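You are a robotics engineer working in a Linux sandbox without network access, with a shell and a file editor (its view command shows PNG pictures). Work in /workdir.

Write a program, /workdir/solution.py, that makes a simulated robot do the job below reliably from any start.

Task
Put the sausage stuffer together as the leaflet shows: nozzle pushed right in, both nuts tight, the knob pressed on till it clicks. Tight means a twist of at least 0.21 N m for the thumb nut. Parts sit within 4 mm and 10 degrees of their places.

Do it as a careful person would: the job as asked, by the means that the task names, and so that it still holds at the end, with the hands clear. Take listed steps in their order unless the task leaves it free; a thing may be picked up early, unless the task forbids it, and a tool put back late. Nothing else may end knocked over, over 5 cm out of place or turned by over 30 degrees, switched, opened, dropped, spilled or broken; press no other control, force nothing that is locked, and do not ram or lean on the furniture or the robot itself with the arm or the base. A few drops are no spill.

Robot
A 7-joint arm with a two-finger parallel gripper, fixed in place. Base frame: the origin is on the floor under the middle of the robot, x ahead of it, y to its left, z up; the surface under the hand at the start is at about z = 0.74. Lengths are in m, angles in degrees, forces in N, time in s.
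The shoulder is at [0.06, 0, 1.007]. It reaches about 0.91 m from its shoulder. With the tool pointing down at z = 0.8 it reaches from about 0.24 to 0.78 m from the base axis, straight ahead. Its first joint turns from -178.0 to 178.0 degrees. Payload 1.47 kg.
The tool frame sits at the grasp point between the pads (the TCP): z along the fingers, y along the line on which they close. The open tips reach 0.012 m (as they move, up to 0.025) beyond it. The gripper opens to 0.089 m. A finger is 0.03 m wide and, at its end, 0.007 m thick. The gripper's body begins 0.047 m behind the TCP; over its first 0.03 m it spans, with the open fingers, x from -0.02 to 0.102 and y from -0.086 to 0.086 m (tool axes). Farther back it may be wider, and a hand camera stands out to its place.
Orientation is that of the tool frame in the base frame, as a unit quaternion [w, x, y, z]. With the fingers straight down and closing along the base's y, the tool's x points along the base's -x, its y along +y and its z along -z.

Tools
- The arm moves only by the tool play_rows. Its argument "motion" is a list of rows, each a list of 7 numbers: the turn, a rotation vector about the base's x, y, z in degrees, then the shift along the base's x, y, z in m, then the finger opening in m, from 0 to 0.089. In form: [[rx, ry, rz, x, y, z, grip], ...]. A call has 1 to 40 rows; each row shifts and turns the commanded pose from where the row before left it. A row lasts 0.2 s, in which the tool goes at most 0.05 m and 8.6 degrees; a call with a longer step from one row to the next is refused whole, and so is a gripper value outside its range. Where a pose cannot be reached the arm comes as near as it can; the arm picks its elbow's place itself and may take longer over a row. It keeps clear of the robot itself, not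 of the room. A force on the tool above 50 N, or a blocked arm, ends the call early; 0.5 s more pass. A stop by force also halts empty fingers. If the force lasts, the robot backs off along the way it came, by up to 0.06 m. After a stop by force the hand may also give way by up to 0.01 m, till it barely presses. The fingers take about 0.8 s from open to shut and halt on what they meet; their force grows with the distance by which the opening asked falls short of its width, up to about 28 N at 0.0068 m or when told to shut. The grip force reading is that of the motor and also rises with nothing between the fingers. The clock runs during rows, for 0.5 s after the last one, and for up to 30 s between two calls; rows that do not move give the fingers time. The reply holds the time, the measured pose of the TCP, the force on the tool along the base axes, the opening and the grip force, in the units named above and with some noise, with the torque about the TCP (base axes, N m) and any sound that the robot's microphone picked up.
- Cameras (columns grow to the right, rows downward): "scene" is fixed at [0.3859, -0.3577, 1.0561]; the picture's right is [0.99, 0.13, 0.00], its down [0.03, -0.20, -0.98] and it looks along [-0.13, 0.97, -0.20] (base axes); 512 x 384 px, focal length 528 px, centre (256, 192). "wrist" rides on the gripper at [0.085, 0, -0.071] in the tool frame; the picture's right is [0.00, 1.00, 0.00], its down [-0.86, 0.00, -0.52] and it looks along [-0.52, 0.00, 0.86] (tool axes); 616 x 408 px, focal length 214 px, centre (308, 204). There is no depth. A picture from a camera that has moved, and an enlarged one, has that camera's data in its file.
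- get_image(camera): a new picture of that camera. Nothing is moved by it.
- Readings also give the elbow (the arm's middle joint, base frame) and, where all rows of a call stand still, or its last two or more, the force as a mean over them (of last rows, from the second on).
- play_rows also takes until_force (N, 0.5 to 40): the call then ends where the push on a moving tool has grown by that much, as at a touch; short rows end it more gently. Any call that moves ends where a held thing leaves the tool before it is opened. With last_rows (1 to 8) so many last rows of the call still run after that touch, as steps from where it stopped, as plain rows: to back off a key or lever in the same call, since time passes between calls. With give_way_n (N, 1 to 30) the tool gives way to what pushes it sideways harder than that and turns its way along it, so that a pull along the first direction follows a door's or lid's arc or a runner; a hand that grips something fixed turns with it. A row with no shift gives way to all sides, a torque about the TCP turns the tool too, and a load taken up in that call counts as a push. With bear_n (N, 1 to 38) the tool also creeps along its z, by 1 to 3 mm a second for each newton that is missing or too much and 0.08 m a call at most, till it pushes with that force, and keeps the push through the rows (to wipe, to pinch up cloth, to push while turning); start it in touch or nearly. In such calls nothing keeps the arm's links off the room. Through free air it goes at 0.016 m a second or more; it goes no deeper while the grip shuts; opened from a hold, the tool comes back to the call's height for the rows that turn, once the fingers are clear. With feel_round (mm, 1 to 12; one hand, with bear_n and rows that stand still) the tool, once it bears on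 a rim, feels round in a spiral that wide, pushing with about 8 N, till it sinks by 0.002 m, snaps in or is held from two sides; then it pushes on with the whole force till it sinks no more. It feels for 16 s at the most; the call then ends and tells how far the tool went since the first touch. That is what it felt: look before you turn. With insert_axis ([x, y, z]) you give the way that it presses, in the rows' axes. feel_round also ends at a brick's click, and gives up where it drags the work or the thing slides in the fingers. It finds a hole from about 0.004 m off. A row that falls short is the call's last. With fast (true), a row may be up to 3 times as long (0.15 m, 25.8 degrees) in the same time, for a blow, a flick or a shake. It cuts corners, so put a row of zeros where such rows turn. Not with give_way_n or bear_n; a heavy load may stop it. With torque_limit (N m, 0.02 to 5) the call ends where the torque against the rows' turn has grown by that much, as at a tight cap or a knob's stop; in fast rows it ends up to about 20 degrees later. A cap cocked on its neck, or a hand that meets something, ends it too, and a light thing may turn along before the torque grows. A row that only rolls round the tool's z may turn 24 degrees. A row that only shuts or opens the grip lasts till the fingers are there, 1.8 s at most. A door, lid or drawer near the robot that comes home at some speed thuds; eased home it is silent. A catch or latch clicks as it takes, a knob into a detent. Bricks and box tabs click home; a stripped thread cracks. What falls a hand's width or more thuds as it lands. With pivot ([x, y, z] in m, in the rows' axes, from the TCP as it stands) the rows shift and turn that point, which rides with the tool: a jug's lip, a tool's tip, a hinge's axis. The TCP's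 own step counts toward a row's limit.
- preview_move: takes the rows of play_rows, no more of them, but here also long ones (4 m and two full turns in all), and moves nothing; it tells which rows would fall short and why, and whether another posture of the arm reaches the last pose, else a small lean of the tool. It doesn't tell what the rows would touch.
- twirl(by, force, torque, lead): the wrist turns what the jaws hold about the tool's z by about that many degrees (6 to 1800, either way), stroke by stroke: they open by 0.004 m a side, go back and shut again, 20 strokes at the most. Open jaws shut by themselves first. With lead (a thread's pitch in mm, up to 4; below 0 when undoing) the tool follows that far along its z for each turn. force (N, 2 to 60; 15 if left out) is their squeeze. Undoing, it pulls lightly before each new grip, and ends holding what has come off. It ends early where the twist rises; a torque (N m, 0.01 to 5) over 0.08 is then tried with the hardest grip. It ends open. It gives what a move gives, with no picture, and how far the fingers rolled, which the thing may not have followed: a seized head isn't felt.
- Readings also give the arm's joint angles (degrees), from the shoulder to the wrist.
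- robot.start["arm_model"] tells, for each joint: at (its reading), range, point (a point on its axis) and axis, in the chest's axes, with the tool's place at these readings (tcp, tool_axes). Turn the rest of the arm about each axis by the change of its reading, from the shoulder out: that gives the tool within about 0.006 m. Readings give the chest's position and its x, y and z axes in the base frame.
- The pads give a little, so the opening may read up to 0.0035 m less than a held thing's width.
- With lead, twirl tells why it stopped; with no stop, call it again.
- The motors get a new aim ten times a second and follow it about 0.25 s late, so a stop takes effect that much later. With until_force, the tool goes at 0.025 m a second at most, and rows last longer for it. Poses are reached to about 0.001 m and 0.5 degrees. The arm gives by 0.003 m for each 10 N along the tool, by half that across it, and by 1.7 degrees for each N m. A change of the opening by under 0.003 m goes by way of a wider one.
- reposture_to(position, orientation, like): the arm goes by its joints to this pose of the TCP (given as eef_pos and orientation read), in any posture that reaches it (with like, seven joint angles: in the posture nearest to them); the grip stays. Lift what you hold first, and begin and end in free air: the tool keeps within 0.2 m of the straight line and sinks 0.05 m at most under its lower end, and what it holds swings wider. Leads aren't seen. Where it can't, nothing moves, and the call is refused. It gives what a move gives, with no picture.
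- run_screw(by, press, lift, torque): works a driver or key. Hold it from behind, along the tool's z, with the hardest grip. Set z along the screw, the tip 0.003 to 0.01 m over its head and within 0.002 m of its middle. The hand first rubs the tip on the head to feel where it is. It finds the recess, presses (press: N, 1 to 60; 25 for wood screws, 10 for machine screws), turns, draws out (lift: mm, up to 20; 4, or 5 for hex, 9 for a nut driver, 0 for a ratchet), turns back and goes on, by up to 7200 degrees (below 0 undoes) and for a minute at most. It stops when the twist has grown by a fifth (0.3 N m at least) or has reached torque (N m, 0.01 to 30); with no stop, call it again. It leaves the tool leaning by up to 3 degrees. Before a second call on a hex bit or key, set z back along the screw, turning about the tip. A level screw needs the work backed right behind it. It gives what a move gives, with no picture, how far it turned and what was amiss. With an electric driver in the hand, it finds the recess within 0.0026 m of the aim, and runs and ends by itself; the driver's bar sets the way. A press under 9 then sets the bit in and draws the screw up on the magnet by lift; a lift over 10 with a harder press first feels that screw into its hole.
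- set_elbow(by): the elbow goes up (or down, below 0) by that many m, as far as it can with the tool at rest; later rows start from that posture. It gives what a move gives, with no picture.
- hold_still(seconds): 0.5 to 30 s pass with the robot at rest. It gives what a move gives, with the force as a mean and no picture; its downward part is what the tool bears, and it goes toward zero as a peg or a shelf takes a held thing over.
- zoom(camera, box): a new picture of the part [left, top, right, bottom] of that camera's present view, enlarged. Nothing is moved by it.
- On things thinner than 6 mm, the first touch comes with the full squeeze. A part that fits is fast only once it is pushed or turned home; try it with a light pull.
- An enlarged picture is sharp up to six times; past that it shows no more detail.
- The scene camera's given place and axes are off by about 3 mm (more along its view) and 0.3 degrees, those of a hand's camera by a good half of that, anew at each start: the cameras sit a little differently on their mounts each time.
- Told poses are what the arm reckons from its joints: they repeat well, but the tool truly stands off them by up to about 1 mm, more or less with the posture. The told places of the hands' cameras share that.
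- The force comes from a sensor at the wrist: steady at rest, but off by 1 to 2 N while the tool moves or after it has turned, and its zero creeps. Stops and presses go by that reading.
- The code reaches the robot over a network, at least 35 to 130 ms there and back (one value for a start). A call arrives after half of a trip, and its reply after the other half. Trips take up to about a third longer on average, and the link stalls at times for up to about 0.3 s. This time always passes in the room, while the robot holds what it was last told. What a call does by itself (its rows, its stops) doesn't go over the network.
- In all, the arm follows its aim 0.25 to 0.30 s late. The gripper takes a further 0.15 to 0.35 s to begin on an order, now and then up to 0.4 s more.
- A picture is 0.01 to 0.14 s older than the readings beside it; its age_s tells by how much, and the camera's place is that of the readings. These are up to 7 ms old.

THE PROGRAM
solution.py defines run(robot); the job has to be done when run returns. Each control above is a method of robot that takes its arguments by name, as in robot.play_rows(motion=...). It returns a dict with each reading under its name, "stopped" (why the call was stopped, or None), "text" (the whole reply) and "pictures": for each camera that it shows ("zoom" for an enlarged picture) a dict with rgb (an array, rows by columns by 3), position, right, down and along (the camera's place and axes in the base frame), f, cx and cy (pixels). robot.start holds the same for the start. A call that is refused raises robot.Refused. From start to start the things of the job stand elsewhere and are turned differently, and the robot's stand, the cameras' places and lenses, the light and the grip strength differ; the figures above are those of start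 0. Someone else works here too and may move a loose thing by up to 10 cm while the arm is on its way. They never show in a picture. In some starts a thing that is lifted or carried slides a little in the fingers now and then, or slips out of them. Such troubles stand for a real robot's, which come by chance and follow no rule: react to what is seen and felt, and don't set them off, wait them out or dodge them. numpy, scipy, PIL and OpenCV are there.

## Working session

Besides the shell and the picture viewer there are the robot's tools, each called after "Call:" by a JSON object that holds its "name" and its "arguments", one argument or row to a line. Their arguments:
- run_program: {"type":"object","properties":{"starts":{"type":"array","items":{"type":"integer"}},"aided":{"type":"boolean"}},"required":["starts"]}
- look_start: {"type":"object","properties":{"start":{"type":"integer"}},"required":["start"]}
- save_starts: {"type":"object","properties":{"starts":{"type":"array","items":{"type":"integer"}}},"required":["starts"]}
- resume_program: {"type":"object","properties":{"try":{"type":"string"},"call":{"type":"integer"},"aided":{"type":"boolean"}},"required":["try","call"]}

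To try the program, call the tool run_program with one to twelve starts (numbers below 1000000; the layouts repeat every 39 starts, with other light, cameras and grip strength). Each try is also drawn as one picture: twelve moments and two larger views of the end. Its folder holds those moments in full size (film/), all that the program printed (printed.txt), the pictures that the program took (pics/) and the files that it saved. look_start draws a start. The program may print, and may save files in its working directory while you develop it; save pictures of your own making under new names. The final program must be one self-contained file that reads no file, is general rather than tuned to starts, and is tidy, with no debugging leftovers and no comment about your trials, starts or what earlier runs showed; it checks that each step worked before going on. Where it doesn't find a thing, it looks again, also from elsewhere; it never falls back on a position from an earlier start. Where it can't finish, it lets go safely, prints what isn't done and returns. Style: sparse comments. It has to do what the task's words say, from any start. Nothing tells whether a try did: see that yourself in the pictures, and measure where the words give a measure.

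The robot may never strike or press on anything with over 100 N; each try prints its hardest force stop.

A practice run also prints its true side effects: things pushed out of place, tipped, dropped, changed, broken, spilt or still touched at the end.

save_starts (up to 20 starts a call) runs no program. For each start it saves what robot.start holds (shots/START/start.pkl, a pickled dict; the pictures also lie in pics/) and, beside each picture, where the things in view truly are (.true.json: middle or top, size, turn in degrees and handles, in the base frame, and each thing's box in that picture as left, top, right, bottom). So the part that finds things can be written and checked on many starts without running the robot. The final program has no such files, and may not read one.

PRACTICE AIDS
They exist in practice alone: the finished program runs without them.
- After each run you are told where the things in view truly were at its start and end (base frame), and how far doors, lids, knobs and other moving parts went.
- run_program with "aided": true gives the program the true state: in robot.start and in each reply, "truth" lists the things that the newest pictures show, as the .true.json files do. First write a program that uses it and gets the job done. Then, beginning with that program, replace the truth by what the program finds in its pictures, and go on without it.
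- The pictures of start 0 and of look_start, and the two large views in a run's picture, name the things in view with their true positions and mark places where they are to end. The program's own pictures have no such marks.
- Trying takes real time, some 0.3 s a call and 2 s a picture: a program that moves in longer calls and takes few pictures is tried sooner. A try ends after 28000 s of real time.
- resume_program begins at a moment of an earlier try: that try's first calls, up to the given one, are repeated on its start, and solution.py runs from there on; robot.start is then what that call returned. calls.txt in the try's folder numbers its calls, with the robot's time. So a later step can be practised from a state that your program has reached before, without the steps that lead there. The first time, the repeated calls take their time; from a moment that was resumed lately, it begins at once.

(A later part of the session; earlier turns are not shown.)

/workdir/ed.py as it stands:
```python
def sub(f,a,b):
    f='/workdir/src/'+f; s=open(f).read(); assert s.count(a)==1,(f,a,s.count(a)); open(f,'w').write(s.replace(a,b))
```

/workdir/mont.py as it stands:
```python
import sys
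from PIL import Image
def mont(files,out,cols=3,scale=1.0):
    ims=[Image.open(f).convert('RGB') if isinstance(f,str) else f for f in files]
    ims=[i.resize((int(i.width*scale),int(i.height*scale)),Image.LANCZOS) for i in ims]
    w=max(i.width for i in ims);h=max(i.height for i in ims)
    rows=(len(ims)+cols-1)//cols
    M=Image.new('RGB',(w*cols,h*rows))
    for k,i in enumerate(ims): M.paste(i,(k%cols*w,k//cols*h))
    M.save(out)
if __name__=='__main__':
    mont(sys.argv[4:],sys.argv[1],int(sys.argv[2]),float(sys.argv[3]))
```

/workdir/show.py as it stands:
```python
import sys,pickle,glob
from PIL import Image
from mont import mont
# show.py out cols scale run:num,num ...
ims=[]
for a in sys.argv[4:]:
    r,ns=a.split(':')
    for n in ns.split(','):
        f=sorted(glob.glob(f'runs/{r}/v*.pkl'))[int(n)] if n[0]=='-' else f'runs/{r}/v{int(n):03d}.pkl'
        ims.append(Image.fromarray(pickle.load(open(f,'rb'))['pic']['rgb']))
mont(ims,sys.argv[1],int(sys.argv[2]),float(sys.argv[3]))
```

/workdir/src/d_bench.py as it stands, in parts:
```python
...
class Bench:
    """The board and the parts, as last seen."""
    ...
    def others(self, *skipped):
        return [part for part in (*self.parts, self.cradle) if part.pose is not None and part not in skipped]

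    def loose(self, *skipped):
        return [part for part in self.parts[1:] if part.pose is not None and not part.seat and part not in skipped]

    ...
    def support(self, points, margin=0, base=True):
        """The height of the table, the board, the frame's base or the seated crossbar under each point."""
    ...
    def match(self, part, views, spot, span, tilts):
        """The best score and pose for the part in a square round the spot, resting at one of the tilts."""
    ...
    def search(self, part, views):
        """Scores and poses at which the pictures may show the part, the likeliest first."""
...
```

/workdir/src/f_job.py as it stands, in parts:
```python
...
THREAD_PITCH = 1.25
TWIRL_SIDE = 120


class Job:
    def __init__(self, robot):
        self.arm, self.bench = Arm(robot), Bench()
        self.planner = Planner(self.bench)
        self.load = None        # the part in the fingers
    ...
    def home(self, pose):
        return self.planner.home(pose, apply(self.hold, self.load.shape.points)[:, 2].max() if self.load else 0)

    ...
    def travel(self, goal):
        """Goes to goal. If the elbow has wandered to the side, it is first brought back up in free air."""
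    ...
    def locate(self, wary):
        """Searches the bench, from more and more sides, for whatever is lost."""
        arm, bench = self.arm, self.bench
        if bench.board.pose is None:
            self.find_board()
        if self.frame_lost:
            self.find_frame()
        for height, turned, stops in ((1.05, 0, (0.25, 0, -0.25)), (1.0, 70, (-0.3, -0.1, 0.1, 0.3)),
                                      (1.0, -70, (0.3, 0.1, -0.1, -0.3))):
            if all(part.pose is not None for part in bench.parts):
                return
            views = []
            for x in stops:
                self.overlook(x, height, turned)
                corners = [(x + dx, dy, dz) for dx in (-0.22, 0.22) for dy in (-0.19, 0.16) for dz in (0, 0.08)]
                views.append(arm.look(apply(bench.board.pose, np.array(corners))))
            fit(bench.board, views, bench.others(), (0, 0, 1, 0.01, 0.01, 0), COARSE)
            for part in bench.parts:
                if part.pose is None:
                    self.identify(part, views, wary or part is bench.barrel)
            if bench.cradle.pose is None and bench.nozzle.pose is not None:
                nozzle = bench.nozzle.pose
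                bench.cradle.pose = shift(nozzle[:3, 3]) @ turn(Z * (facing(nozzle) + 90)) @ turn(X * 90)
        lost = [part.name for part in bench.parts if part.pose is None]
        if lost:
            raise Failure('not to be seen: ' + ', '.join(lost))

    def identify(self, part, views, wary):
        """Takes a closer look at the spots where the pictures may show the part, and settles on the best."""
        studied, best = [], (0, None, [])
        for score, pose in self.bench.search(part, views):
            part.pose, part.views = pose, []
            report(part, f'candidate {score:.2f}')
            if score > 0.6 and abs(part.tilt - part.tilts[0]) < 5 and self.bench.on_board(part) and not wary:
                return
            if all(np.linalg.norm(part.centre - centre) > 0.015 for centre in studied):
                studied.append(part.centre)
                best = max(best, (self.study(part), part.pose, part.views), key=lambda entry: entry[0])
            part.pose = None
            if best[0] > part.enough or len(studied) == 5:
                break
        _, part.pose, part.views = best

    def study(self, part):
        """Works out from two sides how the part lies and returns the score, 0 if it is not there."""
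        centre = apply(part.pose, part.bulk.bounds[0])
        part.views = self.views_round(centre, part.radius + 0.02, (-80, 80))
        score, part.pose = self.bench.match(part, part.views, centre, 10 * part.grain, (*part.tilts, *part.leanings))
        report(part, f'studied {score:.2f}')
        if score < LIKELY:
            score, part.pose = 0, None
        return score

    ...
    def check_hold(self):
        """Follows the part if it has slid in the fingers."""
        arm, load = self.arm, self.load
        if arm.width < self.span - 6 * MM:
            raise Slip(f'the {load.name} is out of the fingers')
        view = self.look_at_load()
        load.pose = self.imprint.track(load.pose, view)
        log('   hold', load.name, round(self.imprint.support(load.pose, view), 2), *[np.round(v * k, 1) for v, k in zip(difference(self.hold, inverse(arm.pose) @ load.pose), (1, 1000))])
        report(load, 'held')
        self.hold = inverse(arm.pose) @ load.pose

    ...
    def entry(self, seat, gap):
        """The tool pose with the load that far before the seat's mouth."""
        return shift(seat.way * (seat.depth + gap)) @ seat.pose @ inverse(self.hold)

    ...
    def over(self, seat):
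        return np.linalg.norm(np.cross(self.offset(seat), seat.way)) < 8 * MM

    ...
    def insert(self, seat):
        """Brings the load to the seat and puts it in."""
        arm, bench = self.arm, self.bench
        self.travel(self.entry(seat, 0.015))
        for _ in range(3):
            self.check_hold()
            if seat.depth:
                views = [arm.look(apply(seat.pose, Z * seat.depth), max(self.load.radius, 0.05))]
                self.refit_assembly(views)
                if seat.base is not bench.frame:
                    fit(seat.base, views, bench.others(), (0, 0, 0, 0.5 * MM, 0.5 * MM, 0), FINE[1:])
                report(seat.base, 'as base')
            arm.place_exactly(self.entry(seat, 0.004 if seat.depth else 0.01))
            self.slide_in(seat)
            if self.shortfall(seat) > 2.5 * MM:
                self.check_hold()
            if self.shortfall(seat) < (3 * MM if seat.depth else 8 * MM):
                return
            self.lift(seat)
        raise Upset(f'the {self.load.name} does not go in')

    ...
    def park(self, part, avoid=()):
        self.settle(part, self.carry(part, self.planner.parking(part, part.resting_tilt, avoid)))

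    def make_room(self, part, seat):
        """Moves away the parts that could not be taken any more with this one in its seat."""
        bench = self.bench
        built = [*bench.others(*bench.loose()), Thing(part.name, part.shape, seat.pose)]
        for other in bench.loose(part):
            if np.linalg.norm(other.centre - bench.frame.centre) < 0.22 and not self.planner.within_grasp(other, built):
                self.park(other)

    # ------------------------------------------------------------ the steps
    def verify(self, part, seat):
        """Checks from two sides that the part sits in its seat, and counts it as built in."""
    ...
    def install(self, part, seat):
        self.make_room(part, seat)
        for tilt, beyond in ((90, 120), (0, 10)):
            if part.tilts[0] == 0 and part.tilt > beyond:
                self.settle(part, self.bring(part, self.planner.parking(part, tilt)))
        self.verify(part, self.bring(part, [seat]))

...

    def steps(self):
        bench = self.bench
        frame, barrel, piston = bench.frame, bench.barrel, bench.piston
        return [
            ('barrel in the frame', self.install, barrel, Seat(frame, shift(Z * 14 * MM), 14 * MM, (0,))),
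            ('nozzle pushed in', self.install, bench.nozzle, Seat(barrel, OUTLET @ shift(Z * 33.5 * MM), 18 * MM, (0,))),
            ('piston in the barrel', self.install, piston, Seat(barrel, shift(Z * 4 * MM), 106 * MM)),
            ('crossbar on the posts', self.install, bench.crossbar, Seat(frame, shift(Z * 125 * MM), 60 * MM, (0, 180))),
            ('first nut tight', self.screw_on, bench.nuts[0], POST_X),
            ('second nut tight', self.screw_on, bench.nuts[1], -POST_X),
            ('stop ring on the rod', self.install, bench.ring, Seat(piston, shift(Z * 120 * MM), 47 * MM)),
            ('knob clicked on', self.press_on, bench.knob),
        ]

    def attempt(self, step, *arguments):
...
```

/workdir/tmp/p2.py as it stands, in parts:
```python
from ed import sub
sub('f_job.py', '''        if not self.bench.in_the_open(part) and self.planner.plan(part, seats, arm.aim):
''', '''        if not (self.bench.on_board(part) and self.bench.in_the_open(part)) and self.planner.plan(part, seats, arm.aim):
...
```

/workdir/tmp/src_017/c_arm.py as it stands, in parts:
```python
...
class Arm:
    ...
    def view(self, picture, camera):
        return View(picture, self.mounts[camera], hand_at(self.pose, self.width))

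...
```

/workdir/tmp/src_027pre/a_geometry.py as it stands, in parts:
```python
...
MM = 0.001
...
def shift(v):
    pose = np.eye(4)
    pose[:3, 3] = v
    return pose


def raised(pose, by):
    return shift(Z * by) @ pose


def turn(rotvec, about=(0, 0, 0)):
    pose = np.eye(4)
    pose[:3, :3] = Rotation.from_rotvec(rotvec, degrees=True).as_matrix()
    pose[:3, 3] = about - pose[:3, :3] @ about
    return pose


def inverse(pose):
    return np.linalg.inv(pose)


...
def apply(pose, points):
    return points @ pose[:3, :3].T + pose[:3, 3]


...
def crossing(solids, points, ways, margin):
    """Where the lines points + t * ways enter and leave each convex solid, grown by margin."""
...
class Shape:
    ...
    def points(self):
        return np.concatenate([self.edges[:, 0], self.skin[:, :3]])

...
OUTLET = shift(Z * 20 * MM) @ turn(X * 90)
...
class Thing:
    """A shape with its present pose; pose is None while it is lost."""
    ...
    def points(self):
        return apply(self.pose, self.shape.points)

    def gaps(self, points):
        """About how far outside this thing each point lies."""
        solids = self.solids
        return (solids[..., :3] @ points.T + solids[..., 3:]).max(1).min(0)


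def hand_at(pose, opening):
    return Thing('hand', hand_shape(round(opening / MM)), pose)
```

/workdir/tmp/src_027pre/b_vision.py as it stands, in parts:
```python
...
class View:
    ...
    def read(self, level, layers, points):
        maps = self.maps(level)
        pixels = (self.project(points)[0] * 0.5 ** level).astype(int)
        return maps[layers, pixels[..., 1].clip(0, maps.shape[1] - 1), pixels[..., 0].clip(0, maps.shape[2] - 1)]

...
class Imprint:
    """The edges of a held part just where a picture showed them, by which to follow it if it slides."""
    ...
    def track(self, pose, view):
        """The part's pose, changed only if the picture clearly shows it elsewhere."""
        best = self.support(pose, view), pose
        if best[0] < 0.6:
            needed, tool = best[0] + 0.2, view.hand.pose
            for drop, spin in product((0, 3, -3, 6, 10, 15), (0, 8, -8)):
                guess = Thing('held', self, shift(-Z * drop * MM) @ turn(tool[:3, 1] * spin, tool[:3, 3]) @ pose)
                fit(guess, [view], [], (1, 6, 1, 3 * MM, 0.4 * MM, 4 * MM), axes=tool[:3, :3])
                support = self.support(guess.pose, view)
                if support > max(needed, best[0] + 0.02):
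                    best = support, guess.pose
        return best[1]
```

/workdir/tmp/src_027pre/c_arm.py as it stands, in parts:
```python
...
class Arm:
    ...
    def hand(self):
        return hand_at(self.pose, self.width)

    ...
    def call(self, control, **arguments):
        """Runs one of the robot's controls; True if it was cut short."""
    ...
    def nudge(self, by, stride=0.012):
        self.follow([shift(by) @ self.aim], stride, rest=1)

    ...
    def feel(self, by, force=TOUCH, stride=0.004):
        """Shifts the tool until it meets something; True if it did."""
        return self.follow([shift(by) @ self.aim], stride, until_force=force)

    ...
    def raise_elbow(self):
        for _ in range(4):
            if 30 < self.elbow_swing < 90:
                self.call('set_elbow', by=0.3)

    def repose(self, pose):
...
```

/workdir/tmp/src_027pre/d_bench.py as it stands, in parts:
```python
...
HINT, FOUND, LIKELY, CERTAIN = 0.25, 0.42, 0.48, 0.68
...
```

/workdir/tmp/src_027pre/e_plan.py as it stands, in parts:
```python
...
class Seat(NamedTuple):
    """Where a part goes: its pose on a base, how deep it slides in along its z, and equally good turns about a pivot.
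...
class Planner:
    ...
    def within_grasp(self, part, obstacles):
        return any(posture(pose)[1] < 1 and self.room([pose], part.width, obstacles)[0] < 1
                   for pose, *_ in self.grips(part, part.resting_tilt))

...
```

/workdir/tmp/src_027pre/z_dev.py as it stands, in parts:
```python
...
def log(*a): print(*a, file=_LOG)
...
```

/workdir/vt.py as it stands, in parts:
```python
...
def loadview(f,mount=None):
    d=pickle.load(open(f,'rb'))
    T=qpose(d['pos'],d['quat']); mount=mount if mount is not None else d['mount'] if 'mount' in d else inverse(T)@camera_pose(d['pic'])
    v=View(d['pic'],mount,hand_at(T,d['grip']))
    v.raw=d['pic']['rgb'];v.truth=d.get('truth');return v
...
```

```bash
cd /workdir; cat > t_held.py <<'EOF'
import re,glob,sys,numpy as np
for f in sorted(g for r in sys.argv[1:] for g in glob.glob(f'runs/{r}_*/log.txt')):
    L=open(f).read().split('\n'); n=0
    for i,l in enumerate(L):
        m=re.match(r'\s+@ (.*) held .*tilt=(\S+) yaw=(\S+) ERR=\[(.*)\] true tilt=(\S+) yaw=(\S+)',l)
        if not m: continue
        e=np.array(m[4].split(),float); h=L[i-1].split(m[1])[1]; pic=re.search(r'#(\d+)',L[i-2])[1]
        sup=float(h.split()[0]); mv=np.abs(np.array(re.findall(r'-?\d+\.\d*',h)[1:],float)).max()
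        if np.linalg.norm(e)>2.5 or abs(float(m[2])-float(m[5]))>3 or mv>0.5 or sup<0.6:
            print(f[5:-8],pic,m[1],h,'ERR',e,'tilt',m[2],m[5])
EOF
python3 t_held.py 019 022 025 026 029 | cut -c1-170; cat t_imp.py | head -40
```

```text
019_start11 32 barrel  0.76 [-0. -0. -0.] [-0.  0.  0.] ERR [-0.1  2.7 -0.4] tilt 0.2 0
019_start11 34 barrel  0.68 [ 0. -0. -0.] [ 0.  0. -0.] ERR [-0.6  3.1 -0.1] tilt 0.3 0
019_start11 80 nozzle  1.0 [-0.  -0.1  0.1] [-0.  -0.1 -0.6] ERR [-0.5  0.3 -1.2] tilt 90.2 90
019_start11 254 stop ring  0.91 [ 0.  -0.9  0. ] [-0.7 -0.  -0.7] ERR [-0.2  0.3 -1.7] tilt 1.1 0
019_start13 32 barrel  0.72 [ 0.1  0.1 -0.1] [ 0.2 -0.1  0.6] ERR [-0.9  1.2 -0.6] tilt 0.3 0
019_start13 111 crossbar  0.6 [-0.1 -8.8  0.4] [-0.7 -0.1 -0.2] ERR [-0.3  0.4 -1. ] tilt 7.1 8
019_start17 236 stop ring  0.98 [ 0. -0.  0.] [-0. -0.  0.] ERR [-1.4 -0.2  0.6] tilt 0.2 179
019_start17 250 stop ring  1.0 [0. 0. 0.] [-0. -0. -0.] ERR [-0.4  0.3  0.1] tilt 0.1 180
019_start17 252 stop ring  0.9 [ 0. -0. -0.] [0. 0. 0.] ERR [-0.1  0.3 -0.4] tilt 0.4 180
019_start21 34 barrel  0.74 [-0.  0. -0.] [-0.  0. -0.] ERR [ 0.8 -2.4 -0.2] tilt 0.3 0
019_start3 101 nozzle  1.0 [ 0.  -4.6  0.4] [-0.5 -0.2 -2.4] ERR [ 0.4  0.2 -1.5] tilt 94.9 95
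019_start3 260 stop ring  0.96 [ 0.   0.1 -0. ] [-0.2  0.  -1.6] ERR [-0.2  0.1 -0.8] tilt 0.4 1
022_start45 340 second nut  1.0 [ 0.1 -0.3  0. ] [-0.5 -0.  -2.4] ERR [-0.2 -0.2 -0.6] tilt 0.3 0
022_start49 131 nozzle  0.98 [-0.  0. -0.] [0. 0. 0.] ERR [-2.1 -0.9  1.4] tilt 94.5 95
022_start49 133 nozzle  0.91 [ 0. -0.  0.] [0. 0. 0.] ERR [-2.  -0.6  1.4] tilt 89.8 90
022_start51 221 first nut  0.24 [-0.  0.  0.] [0. 0. 0.] ERR [ -6.4 -10.3  14.4] tilt 0.0 0
022_start51 224 first nut  0.08 [-0. -0.  0.] [-0.  0.  0.] ERR [ -9.4 -14.9   7.9] tilt 0.1 19
022_start51 226 first nut  0.1 [-0.  0. -0.] [0. 0. 0.] ERR [ -9.5 -15.    7.4] tilt 0.1 19
022_start51 229 first nut  0.1 [ 0. -0. -0.] [ 0. -0.  0.] ERR [ -8.6 -15.8   7.7] tilt 0.1 19
022_start51 231 first nut  0.1 [-0. -0.  0.] [0. 0. 0.] ERR [ -8.6 -15.8   7.4] tilt 0.1 19
022_start51 234 first nut  0.1 [-0. -0. -0.] [ 0. -0. -0.] ERR [ -9.3 -15.7   7.8] tilt 0.4 18
022_start51 238 first nut  0.36 [  0.  -10.9   0. ] [-0.8  0.1  2.5] ERR [ -3.9  -3.4 -21.5] tilt 101.4 70
025_start41 136 piston  0.88 [ 0.1 -2.8 -0.2] [-2.8 -0.5  5.1] ERR [ 0.2 -0.7 -0.1] tilt 89.3 90
025_start41 139 piston  0.69 [-0.   1.2  0.1] [ 0.2  0.3 -1.1] ERR [-0.1 -0.3  0.8] tilt 1.6 1
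025_start43 79 barrel  0.88 [0.1 0.7 0.1] [ 1.  -0.2  0.1] ERR [-0.6 -0.5 -1.1] tilt 4.9 5
025_start43 209 nozzle  0.93 [-0. -0. -0.] [ 0.  0. -0.] ERR [-1.3 -1.3  1.7] tilt 90.3 90
025_start46 225 first nut  0.91 [ 0. -0.  0.] [0. 0. 0.] ERR [-0.6 -0.6 -0.3] tilt 87.9 91
025_start47 113 nozzle  0.98 [ 0.  -0.9  0.6] [-2.9 -0.3 -1.8] ERR [-1.3 -1.1  1.1] tilt 91.1 91
025_start47 132 piston  0.96 [-0.1 -0.2 -0. ] [ 1.   0.2 17.3] ERR [ 0.1  0.5 -0.4] tilt 0.2 0
025_start47 203 first nut  0.99 [ 0. -0.  0.] [0. 0. 0.] ERR [ 0.5  0.2 -0.2] tilt 3.1 0
025_start48 40 barrel  0.83 [-0.  0. -0.] [ 0. -0. -0.] ERR [ 2.8 -0.9  0.2] tilt 0.0 0
025_start48 42 barrel  0.76 [ 0. -0. -0.] [0. 0. 0.] ERR [ 2.  -2.2 -0.1] tilt 0.3 0
025_start48 123 nozzle  0.99 [-0.1  1.3  1.1] [-1.  -1.2  0.9] ERR [-1.4 -1.9  1.6] tilt 89.0 90
025_start48 383 second nut  1.0 [-0.4  0.5  0. ] [ 0.8 -0.   2.5] ERR [-0.1  0.2 -0.6] tilt 0.5 2
025_start48 470 knob  1.0 [0. 0. 0.] [-0.  0.  0.] ERR [ 1.8 -1.4 -6.9] tilt 36.5 180
025_start48 472 knob  0.97 [-0.  0.  0.] [ 0.  0. -0.] ERR [-1.   3.1 -6.1] tilt 0.5 143
025_start48 512 knob  0.99 [ 0. -0.  0.] [-0.  0. -0.] ERR [-0.5  1.7 -5.6] tilt 36.9 180
025_start48 514 knob  0.95 [ 0. -0.  0.] [-0. -0. -0.] ERR [-0.2 -1.9 -5.4] tilt 0.4 143
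025_start48 533 knob  0.92 [-0. -0. -0.] [-0.  0.  0.] ERR [-1.2  1.6 -5.7] tilt 38.7 180
025_start48 535 knob  0.83 [ 0. -0.  0.] [ 0. -0.  0.] ERR [ 1.5  1.5 -5.5] tilt 0.3 141
025_start49 63 barrel  0.75 [ 0. -0. -0.] [ 0. -0. -0.] ERR [ 19.    5.6 -11.9] tilt 29.6 30
025_start49 65 barrel  0.78 [-0. -5.  0.] [-9.  0. -5.] ERR [16.8 -4.1 -2. ] tilt 5.3 2
025_start49 133 nozzle  0.94 [-0.  0.  0.] [0. 0. 0.] ERR [-1.5 -0.5  2.1] tilt 89.7 90
025_start50 121 nozzle  0.83 [  0.  -12.5   0.7] [-1.4 -0.4 -5.5] ERR [ 0.3 -0.2 -1.2] tilt 102.7 103
025_start51 104 nozzle  1.0 [-0.  0.  0.] [ 0. -0. -0.] ERR [-2.4  0.8  2.5] tilt 94.6 95
025_start51 106 nozzle  1.0 [-0. -0.  0.] [ 0. -0.  0.] ERR [-2.3 -0.2  2.6] tilt 90.0 90
026_start41 274 second nut  0.59 [-0.  0.  0.] [ 0.  0. -0.] ERR [-0.9  0.1  1. ] tilt 0.3 2
026_start42 125 nozzle  0.98 [-0. -0.  0.] [-0. -0.  0.] ERR [-2.  -1.9  2. ] tilt 95.0 95
026_start42 127 nozzle  1.0 [0. 0. 0.] [ 0. -0.  0.] ERR [-1.4 -1.2  1.9] tilt 89.8 90
026_start42 243 second nut  0.78 [-0. -0.  0.] [0. 0. 0.] ERR [-0.9 -2.1 -4.2] tilt 0.5 57
026_start49 115 barrel  0.92 [-0.5 -0.  -1.6] [ 0.3 -0.4  0.2] ERR [-0.  -0.  -0.9] tilt 0.4 1
026_start49 135 barrel  0.88 [-0.3  0.1 -0.1] [0.3 0.4 4. ] ERR [0.6 0.1 0.9] tilt 0.5 0
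026_start49 180 nozzle  0.99 [ 0. -0. -0.] [-0.  0.  0.] ERR [-2.1 -1.2  1.6] tilt 94.7 95
026_start49 182 nozzle  0.93 [0. 0. 0.] [0. 0. 0.] ERR [-2.3 -0.6  1.2] tilt 89.9 90
026_start49 229 piston  0.87 [-0.   0.4  0.1] [ 0.2 -0.2  2.1] ERR [-0.7  0.2 -1.4] tilt 96.7 95
026_start49 264 piston  0.68 [-0.6  0.6  0. ] [ 1.4  1.  18.1] ERR [-0.8 -0.4  2.7] tilt 0.8 0
026_start49 266 piston  0.65 [0. 0. 0.] [-0. -0. -0.] ERR [-1.3 -0.6  2.6] tilt 0.0 1
026_start49 274 piston  0.74 [ 0.2  0.  -0. ] [ 0.  -0.2  3.9] ERR [ 0.6 -0.1 -2.1] tilt 0.4 2
026_start49 427 second nut  0.87 [-0.  1. -0.] [0.6 0.1 0.4] ERR [-0.2 -0.4  0.2] tilt 40.8 43
026_start49 493 stop ring  1.0 [-0.  0.  0.] [-0.  0. -0.] ERR [-0.2 -1.1  0.1] tilt 97.3 90
026_start49 495 stop ring  0.98 [-0. -0. -0.] [-0. -0.  0.] ERR [-0.3  0.3 -1.7] tilt 0.2 173
026_start49 499 stop ring  0.98 [-0.  0. -0.] [-0. -0.  0.] ERR [-0.8 -0.8 -1.6] tilt 0.2 173
026_start49 511 stop ring  0.94 [-0.  0.  0.] [ 0.  0. -0.] ERR [-0.9 -0.2 -0.4] tilt 0.1 180
026_start49 513 stop ring  0.96 [ 0. -0. -0.] [ 0. -0.  0.] ERR [-0.2 -0.2 -0. ] tilt 0.5 179
026_start50 32 barrel  0.49 [ 0.9  1.3 -0.1] [ 0.7 -1.4 12.3] ERR [ 0.1 -1.6 16.8] tilt 1.8 1
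026_start50 34 barrel  0.46 [-0.  0. -0.] [0. 0. 0.] ERR [ 1.2 -2.7 21.5] tilt 0.9 1
026_start50 41 barrel  0.42 [ 0.  0. -0.] [ 0.  0. -0.] ERR [ 1.4 -0.2 15.1] tilt 0.6 2
026_start50 43 barrel  0.59 [ 0.4  6.2 -0.1] [12.4 -0.9 16. ] ERR [ 0.9 -5.5 -0.5] tilt 6.4 3
026_start50 211 piston  0.71 [-0.  0. -0.] [-0.  0.  0.] ERR [ 3.1 -0.7 -1.5] tilt 52.3 49
026_start50 213 piston  0.54 [ 0. -0. -0.] [ 0.  0. -0.] ERR [0.1 3.5 1.6] tilt 0.4 3
026_start50 228 piston  0.55 [-0.1 -0.9 -0. ] [-0.6  0.2 14.1] ERR [ 0.8 -0.8 16.2] tilt 0.8 0
026_start50 255 piston  0.5 [0.1 0.2 0.5] [ 1.1  0.8 14. ] ERR [-5.8 -4.3 -1.1] tilt 97.1 96
026_start50 273 piston  0.99 [ 0.2 -9.3 -0.2] [-13.9  -0.6  15.8] ERR [-0.3 -0.6  0.1] tilt 89.4 89
026_start50 290 piston  0.66 [ 0.  -0.2  0. ] [ 0.2 -0.1  4.6] ERR [ 1.  -0.4 19.4] tilt 0.2 0
026_start50 292 piston  0.81 [ 0.  -0.1 -0. ] [-0.6  0.  18.8] ERR [0.7 0.  0.9] tilt 0.4 0
026_start50 380 second nut  0.93 [-0.  -2.1 -0. ] [-2.9 -0.  -3.3] ERR [-0.2 -0.7  0.3] tilt 2.0 1
026_start51 59 barrel  0.39 [-0. -0.  0.] [ 0. -0.  0.] ERR [4.3 0.6 8.5] tilt 66.1 77
026_start51 61 barrel  0.53 [ 0.  -5.5  0.8] [-7.6  0.5  3.9] ERR [6.8 0.2 8.3] tilt 61.5 77
026_start54 198 crossbar  1.0 [ 0.  0. -0.] [-0.  0.  0.] ERR [-0.6  1.1 -0.8] tilt 4.4 9
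026_start54 200 crossbar  0.94 [ 0.  0. -0.] [-0. -0.  0.] ERR [-0.3 -0.1 -1.1] tilt 4.4 9
029_start82 141 first nut  0.99 [ 0.2 -0.8 -0. ] [-0.1 -0.1 11. ] ERR [0.7 1.1 0.1] tilt 1.1 2
029_start86 74 barrel  0.49 [ 0.2 -0.6  0.1] [-2.6 -0.2  2.5] ERR [ 6.1  5.4 17. ] tilt 0.9 10
029_start86 82 barrel  0.56 [-0.3  5.8 -0.1] [ 9.6  0.4 18.5] ERR [-3.4  3.9 -1.5] tilt 5.8 1
029_start86 170 crossbar  0.94 [-0.  -0.4 -0.1] [-0.2  0.   2.3] ERR [ 0.7 -0.1 -0.2] tilt 0.5 0
029_start86 296 knob  0.92 [0.1 0.7 0. ] [ 0.7 -0.   4. ] ERR [-0.1  0.4  0. ] tilt 1.0 0
029_start87 292 second nut  1.0 [ 0.2  5.1 -0. ] [ 1.4 -0.   7.9] ERR [ 0.2  0.5 -0. ] tilt 5.1 5
029_start92 141 nozzle  0.5 [-0.1  3.3 -0.6] [3.2 0.3 2.3] ERR [-2.4 -3.   4.9] tilt 86.4 105
029_start92 199 nozzle  0.85 [ 0.2 -1.6  1.3] [-3.3 -0.8 -1.2] ERR [-1.4 -1.6  1.1] tilt 91.6 91
029_start92 205 nozzle  0.83 [ 0.  -1.4  0.3] [ 0.2 -0.2 -1. ] ERR [-1.9 -1.1  1.3] tilt 90.7 91
029_start93 242 stop ring  0.95 [-0.1 -1.7  0. ] [ 2.9  0.  15.5] ERR [ -0.5  -0.8 -14.7] tilt 1.6 15
029_start93 244 stop ring  0.74 [-0.  -8.6  0. ] [-6.9  0.1 -3.2] ERR [  3.4  -2.6 -10. ] tilt 8.5 27
029_start93 252 stop ring  0.8 [-0.  -6.7  0. ] [-5.9 -0.1 -1.2] ERR [ 5.3 -5.5 -9.4] tilt 7.7 35
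029_start93 254 stop ring  0.7 [-0.1 -8.   0. ] [-3.9 -0.1  0.1] ERR [ 7.1 -7.1 -9.8] tilt 15.7 35
from vt import *
import re
for D in sys.argv[1:]:
  L=open(D+'/log.txt').read().split('\n'); pos=None
  for i,l in enumerate(L):
    m=re.match(r'   @ (.*) before pick c=\[(.*?)\] tilt=(\S+) yaw=(\S+)',l)
    if m:
        nm=m[1].split()[-1]; c=np.array(m[2].split(),float)/1000; th=Thing(nm,SH[nm])
        th.pose=shift(c)@turn(Z*float(m[4]))@turn(X*float(m[3]))@shift(-th.middle); imp=None
    m=re.match(r'  #(\d+) pic .*see_load',l)
    if not m: continue
    v=loadview(f'{D}/v{int(m[1]):03d}.pkl'); T=v.hand.pose
    if imp is None:
        imp=Imprint(th,v); hold=inverse(T)@th.pose; print(nm,len(imp.rows),'self',round(imp.support(th.pose,v),2)); continue
    f=lambda P:'%s %s'%(difference(hold,inverse(T)@P)[0].round(1),(1000*(apply(inverse(T)@P,th.middle)-apply(hold,th.middle))).round(1))
    P,s=imp.track(T@hold,v); t0=time.time()
    P2,s2=imp.track(shift(Z*0.005)@turn(T[:3,1]*5,T[:3,3])@T@hold,v)
    print('   ',m[1],round(imp.support(T@hold,v),2),round(s,2),f(P),'| from off:',round(s2,2),f(P2),f'{time.time()-t0:.1f}s')
```

```bash
cd /workdir; cat > t_trk.py <<'EOF'
# replays the tracking of held parts against the truth
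from vt import *
import re, multiprocessing as mp
def seqs(D):
    L=open(D+'/log.txt').read().split('\n'); out=[]
    for i,l in enumerate(L):
        m=re.match(r'\s+@ (.*) gripped.* c=\[(.*?)\] tilt=(\S+) yaw=(\S+) ERR=\[(.*)\] true tilt=(\S+)',l)
        if m:
            ok=(float(m[3])<1 or 'nozzle' in m[1]) and np.linalg.norm(np.array(m[5].split(),float))<4 and abs(float(m[3])-float(m[6]))<3
            out.append([ok,D,m[1].split()[-1],np.array(m[2].split(),float)/1000,float(m[3]),float(m[4]),re.search(r'#(\d+)',L[i-1])[1],[]])
        if re.match(r'\s+@ (.*) held',l) and out: out[-1][-1].append(re.search(r'#(\d+)',L[i-2])[1])
    return [o[1:] for o in out if o[0]]
def one(s):
    D,nm,c,tilt,yaw,n0,ns=s; th=[p for p in Bench().parts if p.name.endswith(nm)][0]
    th.pose=shift(c)@turn(Z*yaw)@turn(X*tilt)@shift(-th.middle); res=[]
    v=loadview(f'{D}/v{int(n0):03d}.pkl'); imp=Imprint(th,v); hold=inverse(v.hand.pose)@th.pose
    for n in ns:
        v=loadview(f'{D}/v{int(n):03d}.pkl'); T=v.hand.pose; ts=[t for t in v.truth if t['name'].split()[-1]==nm]
        if not ts: continue
        th.pose=T@hold; t=min(ts,key=lambda t:np.linalg.norm(t['centre']-th.centre))
        err=lambda:(np.linalg.norm(th.centre-t['centre'])*1000,min(abs(th.tilt-t['tilt']),abs(180-th.tilt-t['tilt']) if nm=='ring' else 999))
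        e0=err(); s0=imp.support(th.pose,v); t0=time.time(); th.pose=imp.track(th.pose,v); hold=inverse(T)@th.pose; e1=err()
        res.append((e1[0]<3.8 and e1[1]<3.5,e0[0]>3.8 or e0[1]>3.5,f'{D[5:]} {n} {nm} before {e0[0]:.1f}mm {e0[1]:.0f}deg s={s0:.2f} after {e1[0]:.1f}mm {e1[1]:.0f}deg s={imp.support(th.pose,v):.2f} {time.time()-t0:.1f}s'))
    return res
if __name__=='__main__':
    ss=[s for r in sys.argv[1:] for D in sorted(glob.glob(f'runs/{r}*')) for s in seqs(D)]; n=g=0
    with mp.Pool(2) as pool:
        for res in pool.imap(one,ss):
            for good,slid,m in res:
                n+=1; g+=good
                if slid or not good: print('ok ' if good else 'BAD',m,flush=True)
    print(g,n)
EOF
export OMP_NUM_THREADS=1; time python3 t_trk.py 019 022 025 026 029
```

```text
ok  019_start13 111 crossbar before 1.1mm 5deg s=0.14 after 1.0mm 0deg s=0.61 0.1s
ok  019_start3 101 nozzle before 0.4mm 5deg s=0.53 after 1.5mm 0deg s=1.00 0.1s
ok  025_start47 113 nozzle before 4.4mm 1deg s=0.20 after 2.0mm 0deg s=0.98 0.1s
ok  025_start47 132 piston before 16.9mm 0deg s=0.22 after 0.6mm 0deg s=0.95 0.1s
ok  025_start50 121 nozzle before 3.0mm 13deg s=0.37 after 1.1mm 0deg s=0.85 0.1s
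ok  026_start49 135 barrel before 5.0mm 0deg s=0.29 after 1.1mm 1deg s=0.88 0.1s
ok  026_start49 264 piston before 20.8mm 0deg s=0.25 after 2.8mm 1deg s=0.76 0.1s
BAD 026_start50 32 barrel before 29.4mm 1deg s=0.20 after 16.5mm 1deg s=0.46 0.1s
BAD 026_start50 34 barrel before 21.4mm 0deg s=0.54 after 21.4mm 0deg s=0.54 0.1s
BAD 026_start50 41 barrel before 14.9mm 1deg s=0.55 after 14.9mm 1deg s=0.55 0.1s
BAD 026_start50 43 barrel before 15.9mm 2deg s=0.24 after 4.1mm 5deg s=0.60 0.1s
BAD 026_start50 228 piston before 30.3mm 0deg s=0.32 after 30.3mm 0deg s=0.32 0.1s
BAD 026_start50 290 piston before 24.0mm 0deg s=0.21 after 19.4mm 0deg s=0.66 0.1s
ok  026_start50 292 piston before 19.7mm 0deg s=0.37 after 1.0mm 0deg s=0.80 0.1s
ok  029_start82 141 nut before 11.2mm 2deg s=0.48 after 1.0mm 1deg s=1.00 0.1s
BAD 029_start86 74 barrel before 21.0mm 10deg s=0.29 after 18.8mm 9deg s=0.50 0.1s
BAD 029_start86 82 barrel before 17.3mm 1deg s=0.26 after 7.8mm 0deg s=0.51 0.1s
ok  029_start86 296 knob before 4.0mm 0deg s=0.15 after 0.3mm 1deg s=0.88 0.1s
ok  029_start87 292 nut before 7.9mm 5deg s=0.42 after 0.7mm 0deg s=0.99 0.1s
BAD 029_start92 141 nozzle before 5.3mm 15deg s=0.20 after 6.2mm 19deg s=0.52 0.1s
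ok  029_start92 199 nozzle before 5.4mm 1deg s=0.19 after 3.5mm 0deg s=0.88 0.1s
BAD 029_start93 242 ring before 1.2mm 15deg s=0.48 after 14.8mm 14deg s=0.95 0.1s
BAD 029_start93 244 ring before 14.2mm 27deg s=0.28 after 14.4mm 26deg s=0.72 0.1s
BAD 029_start93 252 ring before 14.5mm 26deg s=0.65 after 14.5mm 26deg s=0.65 0.0s
BAD 029_start93 254 ring before 14.7mm 26deg s=0.39 after 13.7mm 16deg s=0.69 0.1s
689 702
real	0m8.971s
user	0m12.515s
sys	0m2.551s
```

```bash
cd /workdir; cat > tmp/p4.py <<'EOF'
from ed import sub
sub('b_vision.py', '''            for drop, spin in product((0, 3, -3, 6, 10, 15), (0, 8, -8)):
''', '''            for drop, spin in product((0, -3, *range(3, 40, 3)), (0, 6, -6, 12, -12, 18, -18, 25, -25)):
''')
EOF
PYTHONPATH=.:$PYTHONPATH python3 tmp/p4.py; export OMP_NUM_THREADS=1; time python3 t_trk.py 019 022 025 026 029 | grep -v "^ok.*after [01]\.[0-9]mm [01]deg"; python3 show.py tmp/a.png 3 0.8 026_start50:30,32,34 029_start86:70,74,82
```

```text
ok  026_start50 32 barrel before 29.4mm 1deg s=0.20 after 2.2mm 1deg s=0.68 0.9s
BAD 029_start86 74 barrel before 21.0mm 10deg s=0.29 after 18.8mm 9deg s=0.50 0.9s
ok  029_start92 199 nozzle before 5.4mm 1deg s=0.19 after 3.5mm 0deg s=0.88 0.7s
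BAD 029_start93 242 ring before 1.2mm 15deg s=0.48 after 14.8mm 14deg s=0.95 0.5s
BAD 029_start93 244 ring before 14.2mm 27deg s=0.28 after 21.3mm 7deg s=0.88 0.5s
BAD 029_start93 252 ring before 21.4mm 22deg s=0.47 after 41.6mm 5deg s=0.78 0.5s
BAD 029_start93 254 ring before 41.5mm 5deg s=0.85 after 41.5mm 5deg s=0.85 0.0s
697 702
real	0m18.600s
user	0m33.348s
sys	0m2.442s
```

View /workdir/tmp/a.png

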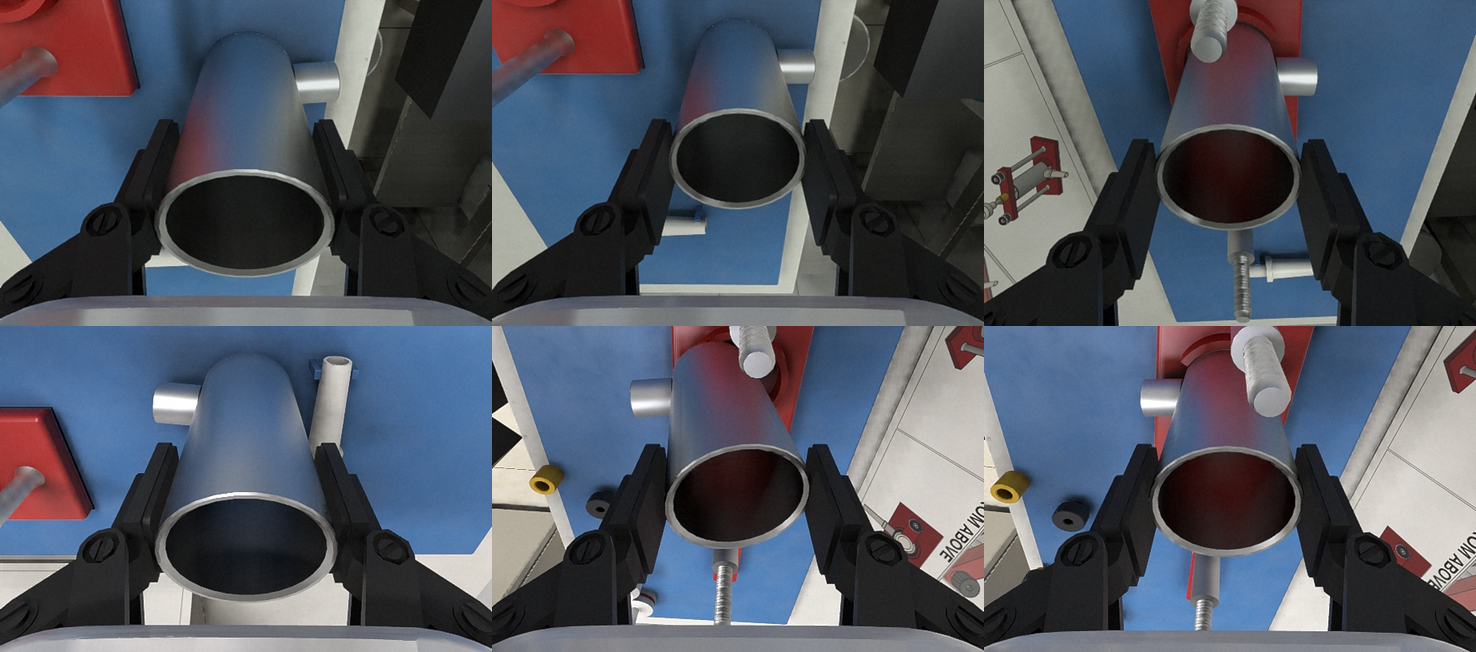

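```bash
cd /workdir; cat > tmp/p5.py <<'EOF'
from ed import sub
sub('b_vision.py', '''                if support > max(needed, best[0] + 0.02):
''', '''                gripped = apply(guess.pose, self.rows[:, :3])[:, 2].max() > view.hand.points[:, 2].min() - 2 * MM
                if gripped and support > max(needed, best[0] + 0.02):
''')
sub('a_geometry.py', '''.max(1).min(0)

''', '''.max(1).min(0)

    def covers(self, points):
        """Whether this thing is in the way if the points go straight up."""
        enter, leave = crossing(self.solids, points, Z, 4 * MM)
        return ((enter > 0) & (enter < leave)).any()

''')
sub('f_job.py', '''        bench = self.bench
        built = [*bench.others(*bench.loose()), Thing(part.name, part.shape, seat.pose)]
        for other in bench.loose(part):
            if np.linalg.norm(other.centre - bench.frame.centre) < 0.22 and not self.planner.within_grasp(other, built):
                self.park(other)
''', '''        bench, seated = self.bench, Thing(part.name, part.shape, seat.pose)
        built = [*bench.others(*bench.loose()), seated]
        for other in bench.loose(part):
            near = np.linalg.norm(other.centre - bench.frame.centre) < 0.22
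            if near and (seated.covers(other.points) or not self.planner.within_grasp(other, built)):
                self.park(other)
''')
sub('f_job.py', '''        arm, load = self.arm, self.load
        if not self.over(seat):
            return arm.nudge(Z * 0.03, 0.008)
        pose = arm.pose @ self.hold
''', '''        arm, load, nozzle = self.arm, self.load, self.bench.nozzle
        pose = arm.pose @ self.hold
        if not self.over(seat):
            if nozzle.seat and nozzle.covers(apply(pose, load.shape.points)):
                arm.feel(nozzle.seat.way * (0.095 + load.radius - (pose - nozzle.pose)[:3, 3] @ nozzle.seat.way))
            return arm.nudge(Z * 0.03, 0.008)
''')
sub('f_job.py', '''        self.travel(self.entry(seat, 0.015))
''', '''        self.travel(raised(self.entry(seat, 0.015), 0.01))
''')
sub('c_arm.py', '''        for _ in range(4):
            if 30 < self.elbow_swing < 90:
                self.call('set_elbow', by=0.3)
''', '''        before = 93
        while 30 < self.elbow_swing < before - 3:
            before = self.elbow_swing
            self.call('set_elbow', by=0.3)
''')
sub('f_job.py', '''        for height, turned, stops in ((1.05, 0, (0.25, 0, -0.25)), (1.0, 70, (-0.3, -0.1, 0.1, 0.3)),
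                                      (1.0, -70, (0.3, 0.1, -0.1, -0.3))):
''', '''        for height, turned, stops, least in SURVEYS:
''')
sub('f_job.py', '''self.identify(part, views, wary or part is bench.barrel)''', '''self.identify(part, views, wary or part is bench.barrel, least)''')
sub('f_job.py', '''def identify(self, part, views, wary):''', '''def identify(self, part, views, wary, least):''')
sub('f_job.py', '''(self.study(part), part.pose''', '''(self.study(part, least), part.pose''')
sub('f_job.py', '''    def study(self, part):''', '''    def study(self, part, least=LIKELY):''')
sub('f_job.py', '''        if score < LIKELY:
''', '''        if score < least:
''')
sub('f_job.py', '''TWIRL_SIDE = 120
''', '''TWIRL_SIDE = 120
SURVEYS = (     # the camera's height, side and stops along the board, and the score that will do
    (1.05, 0, (0.25, 0, -0.25), LIKELY),
    (1.0, 70, (-0.3, -0.1, 0.1, 0.3), LIKELY),
    (1.0, -70, (0.3, 0.1, -0.1, -0.3), FOUND),
)
''')
sub('f_job.py', '''    def steps(self):
''', '''    def recheck(self, part, seat):
        """Makes sure that a part that only slides in is still at home."""
        if part.seat:
            part.seat = None
            self.verify(part, seat)
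        else:
            self.install(part, seat)

    def steps(self):
''')
sub('f_job.py', '''        return [
            ('barrel''', '''        outlet = Seat(barrel, OUTLET @ shift(Z * 33.5 * MM), 18 * MM, (0,))
        return [
            ('barrel''')
sub('f_job.py', '''bench.nozzle, Seat(barrel, OUTLET @ shift(Z * 33.5 * MM), 18 * MM, (0,))),''', '''bench.nozzle, outlet),''')
sub('f_job.py', '''self.press_on, bench.knob),
''', '''self.press_on, bench.knob),
            ('last check of the nozzle', self.recheck, bench.nozzle, outlet),
''')
EOF
PYTHONPATH=.:$PYTHONPATH python3 tmp/p5.py; export OMP_NUM_THREADS=1; python3 t_trk.py 019 022 025 026 029 | grep -v "^ok.*after [01]\.[0-9]mm [01]deg"; sh build.sh dev; grep -h "verify nozzle" runs/029*/log.txt runs/026*/log.txt
```

```text
ok  026_start50 32 barrel before 29.4mm 1deg s=0.20 after 2.2mm 1deg s=0.68 0.9s
BAD 029_start86 74 barrel before 21.0mm 10deg s=0.29 after 18.8mm 9deg s=0.50 0.9s
ok  029_start92 199 nozzle before 5.4mm 1deg s=0.19 after 3.5mm 0deg s=0.88 0.7s
BAD 029_start93 242 ring before 1.2mm 15deg s=0.48 after 14.8mm 14deg s=0.95 0.5s
BAD 029_start93 244 ring before 14.2mm 27deg s=0.28 after 18.1mm 12deg s=0.84 0.6s
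BAD 029_start93 252 ring before 18.2mm 28deg s=0.53 after 18.2mm 28deg s=0.53 0.5s
BAD 029_start93 254 ring before 18.2mm 28deg s=0.59 after 18.2mm 28deg s=0.59 0.5s
697 702
1925 solution.py
   verify nozzle [-0.2 -2.6  0.5] [-0.7  0.1  0.3] 0.76
   verify nozzle [ 2.8 -2.8  1.1] [ 0.2  0.2 -0.8] 0.79
   verify nozzle [-0.  -3.  -0.7] [ 0.2  0.2 -0.7] 0.85
   verify nozzle [ 2.8 -2.8  0.2] [-0.7 -0.7 -0.8] 0.77
   verify nozzle [ 2.8 -2.9  0.4] [-0.9 -0.8  0.4] 0.81
   verify nozzle [ 2.9 -2.8  1.2] [-0.7 -0.6  0.3] 0.83
   verify nozzle [ 2.8 -2.6  0.5] [-0.6 -0.6  0.3] 0.8
   verify nozzle [-0.1 -2.6  0.7] [-0.3  0.3 -0.7] 0.8
   verify nozzle [ 0.1 -3.7  0.8] [-1.3 -0.1  0.9] 0.76
   verify nozzle [-0.  -3.1  1.3] [5.3 0.3 0.1] 0.57
   verify nozzle [  1.9 -15.8   3.7] [ 2.1 -2.3 15.6] 0.2
   verify nozzle [ 2.2 -2.3  0.4] [-0.1 -0.5  0.2] 0.78
   verify nozzle [ 2.3 -2.4  0.4] [-0.6 -0.5 -0.1] 0.77
   verify nozzle [ 0.1 -3.9 -0. ] [-0.9  0.1 -0.7] 0.84
   verify nozzle [ 1.8 -1.5  0.1] [-0.4 -0.4  0.4] 0.78
   verify nozzle [ 2.8 -2.5  0.3] [-0.6 -0.2  0.2] 0.76
   verify nozzle [ 2.  -2.1  0.6] [-0.5 -0.2 -1.1] 0.88
   verify nozzle [-0.4 -4.2  0. ] [-0.4  0.1 -0.1] 0.8
   verify nozzle [-0.  -4.2  0.5] [-0.7 -0.2 -0.4] 0.78
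   verify nozzle [ 2.8 -2.8  1. ] [-0.8 -0.7  0.1] 0.77
   verify nozzle [ 3.2 -3.4  0.6] [-1.4 -1.3  0.1] 0.74
```

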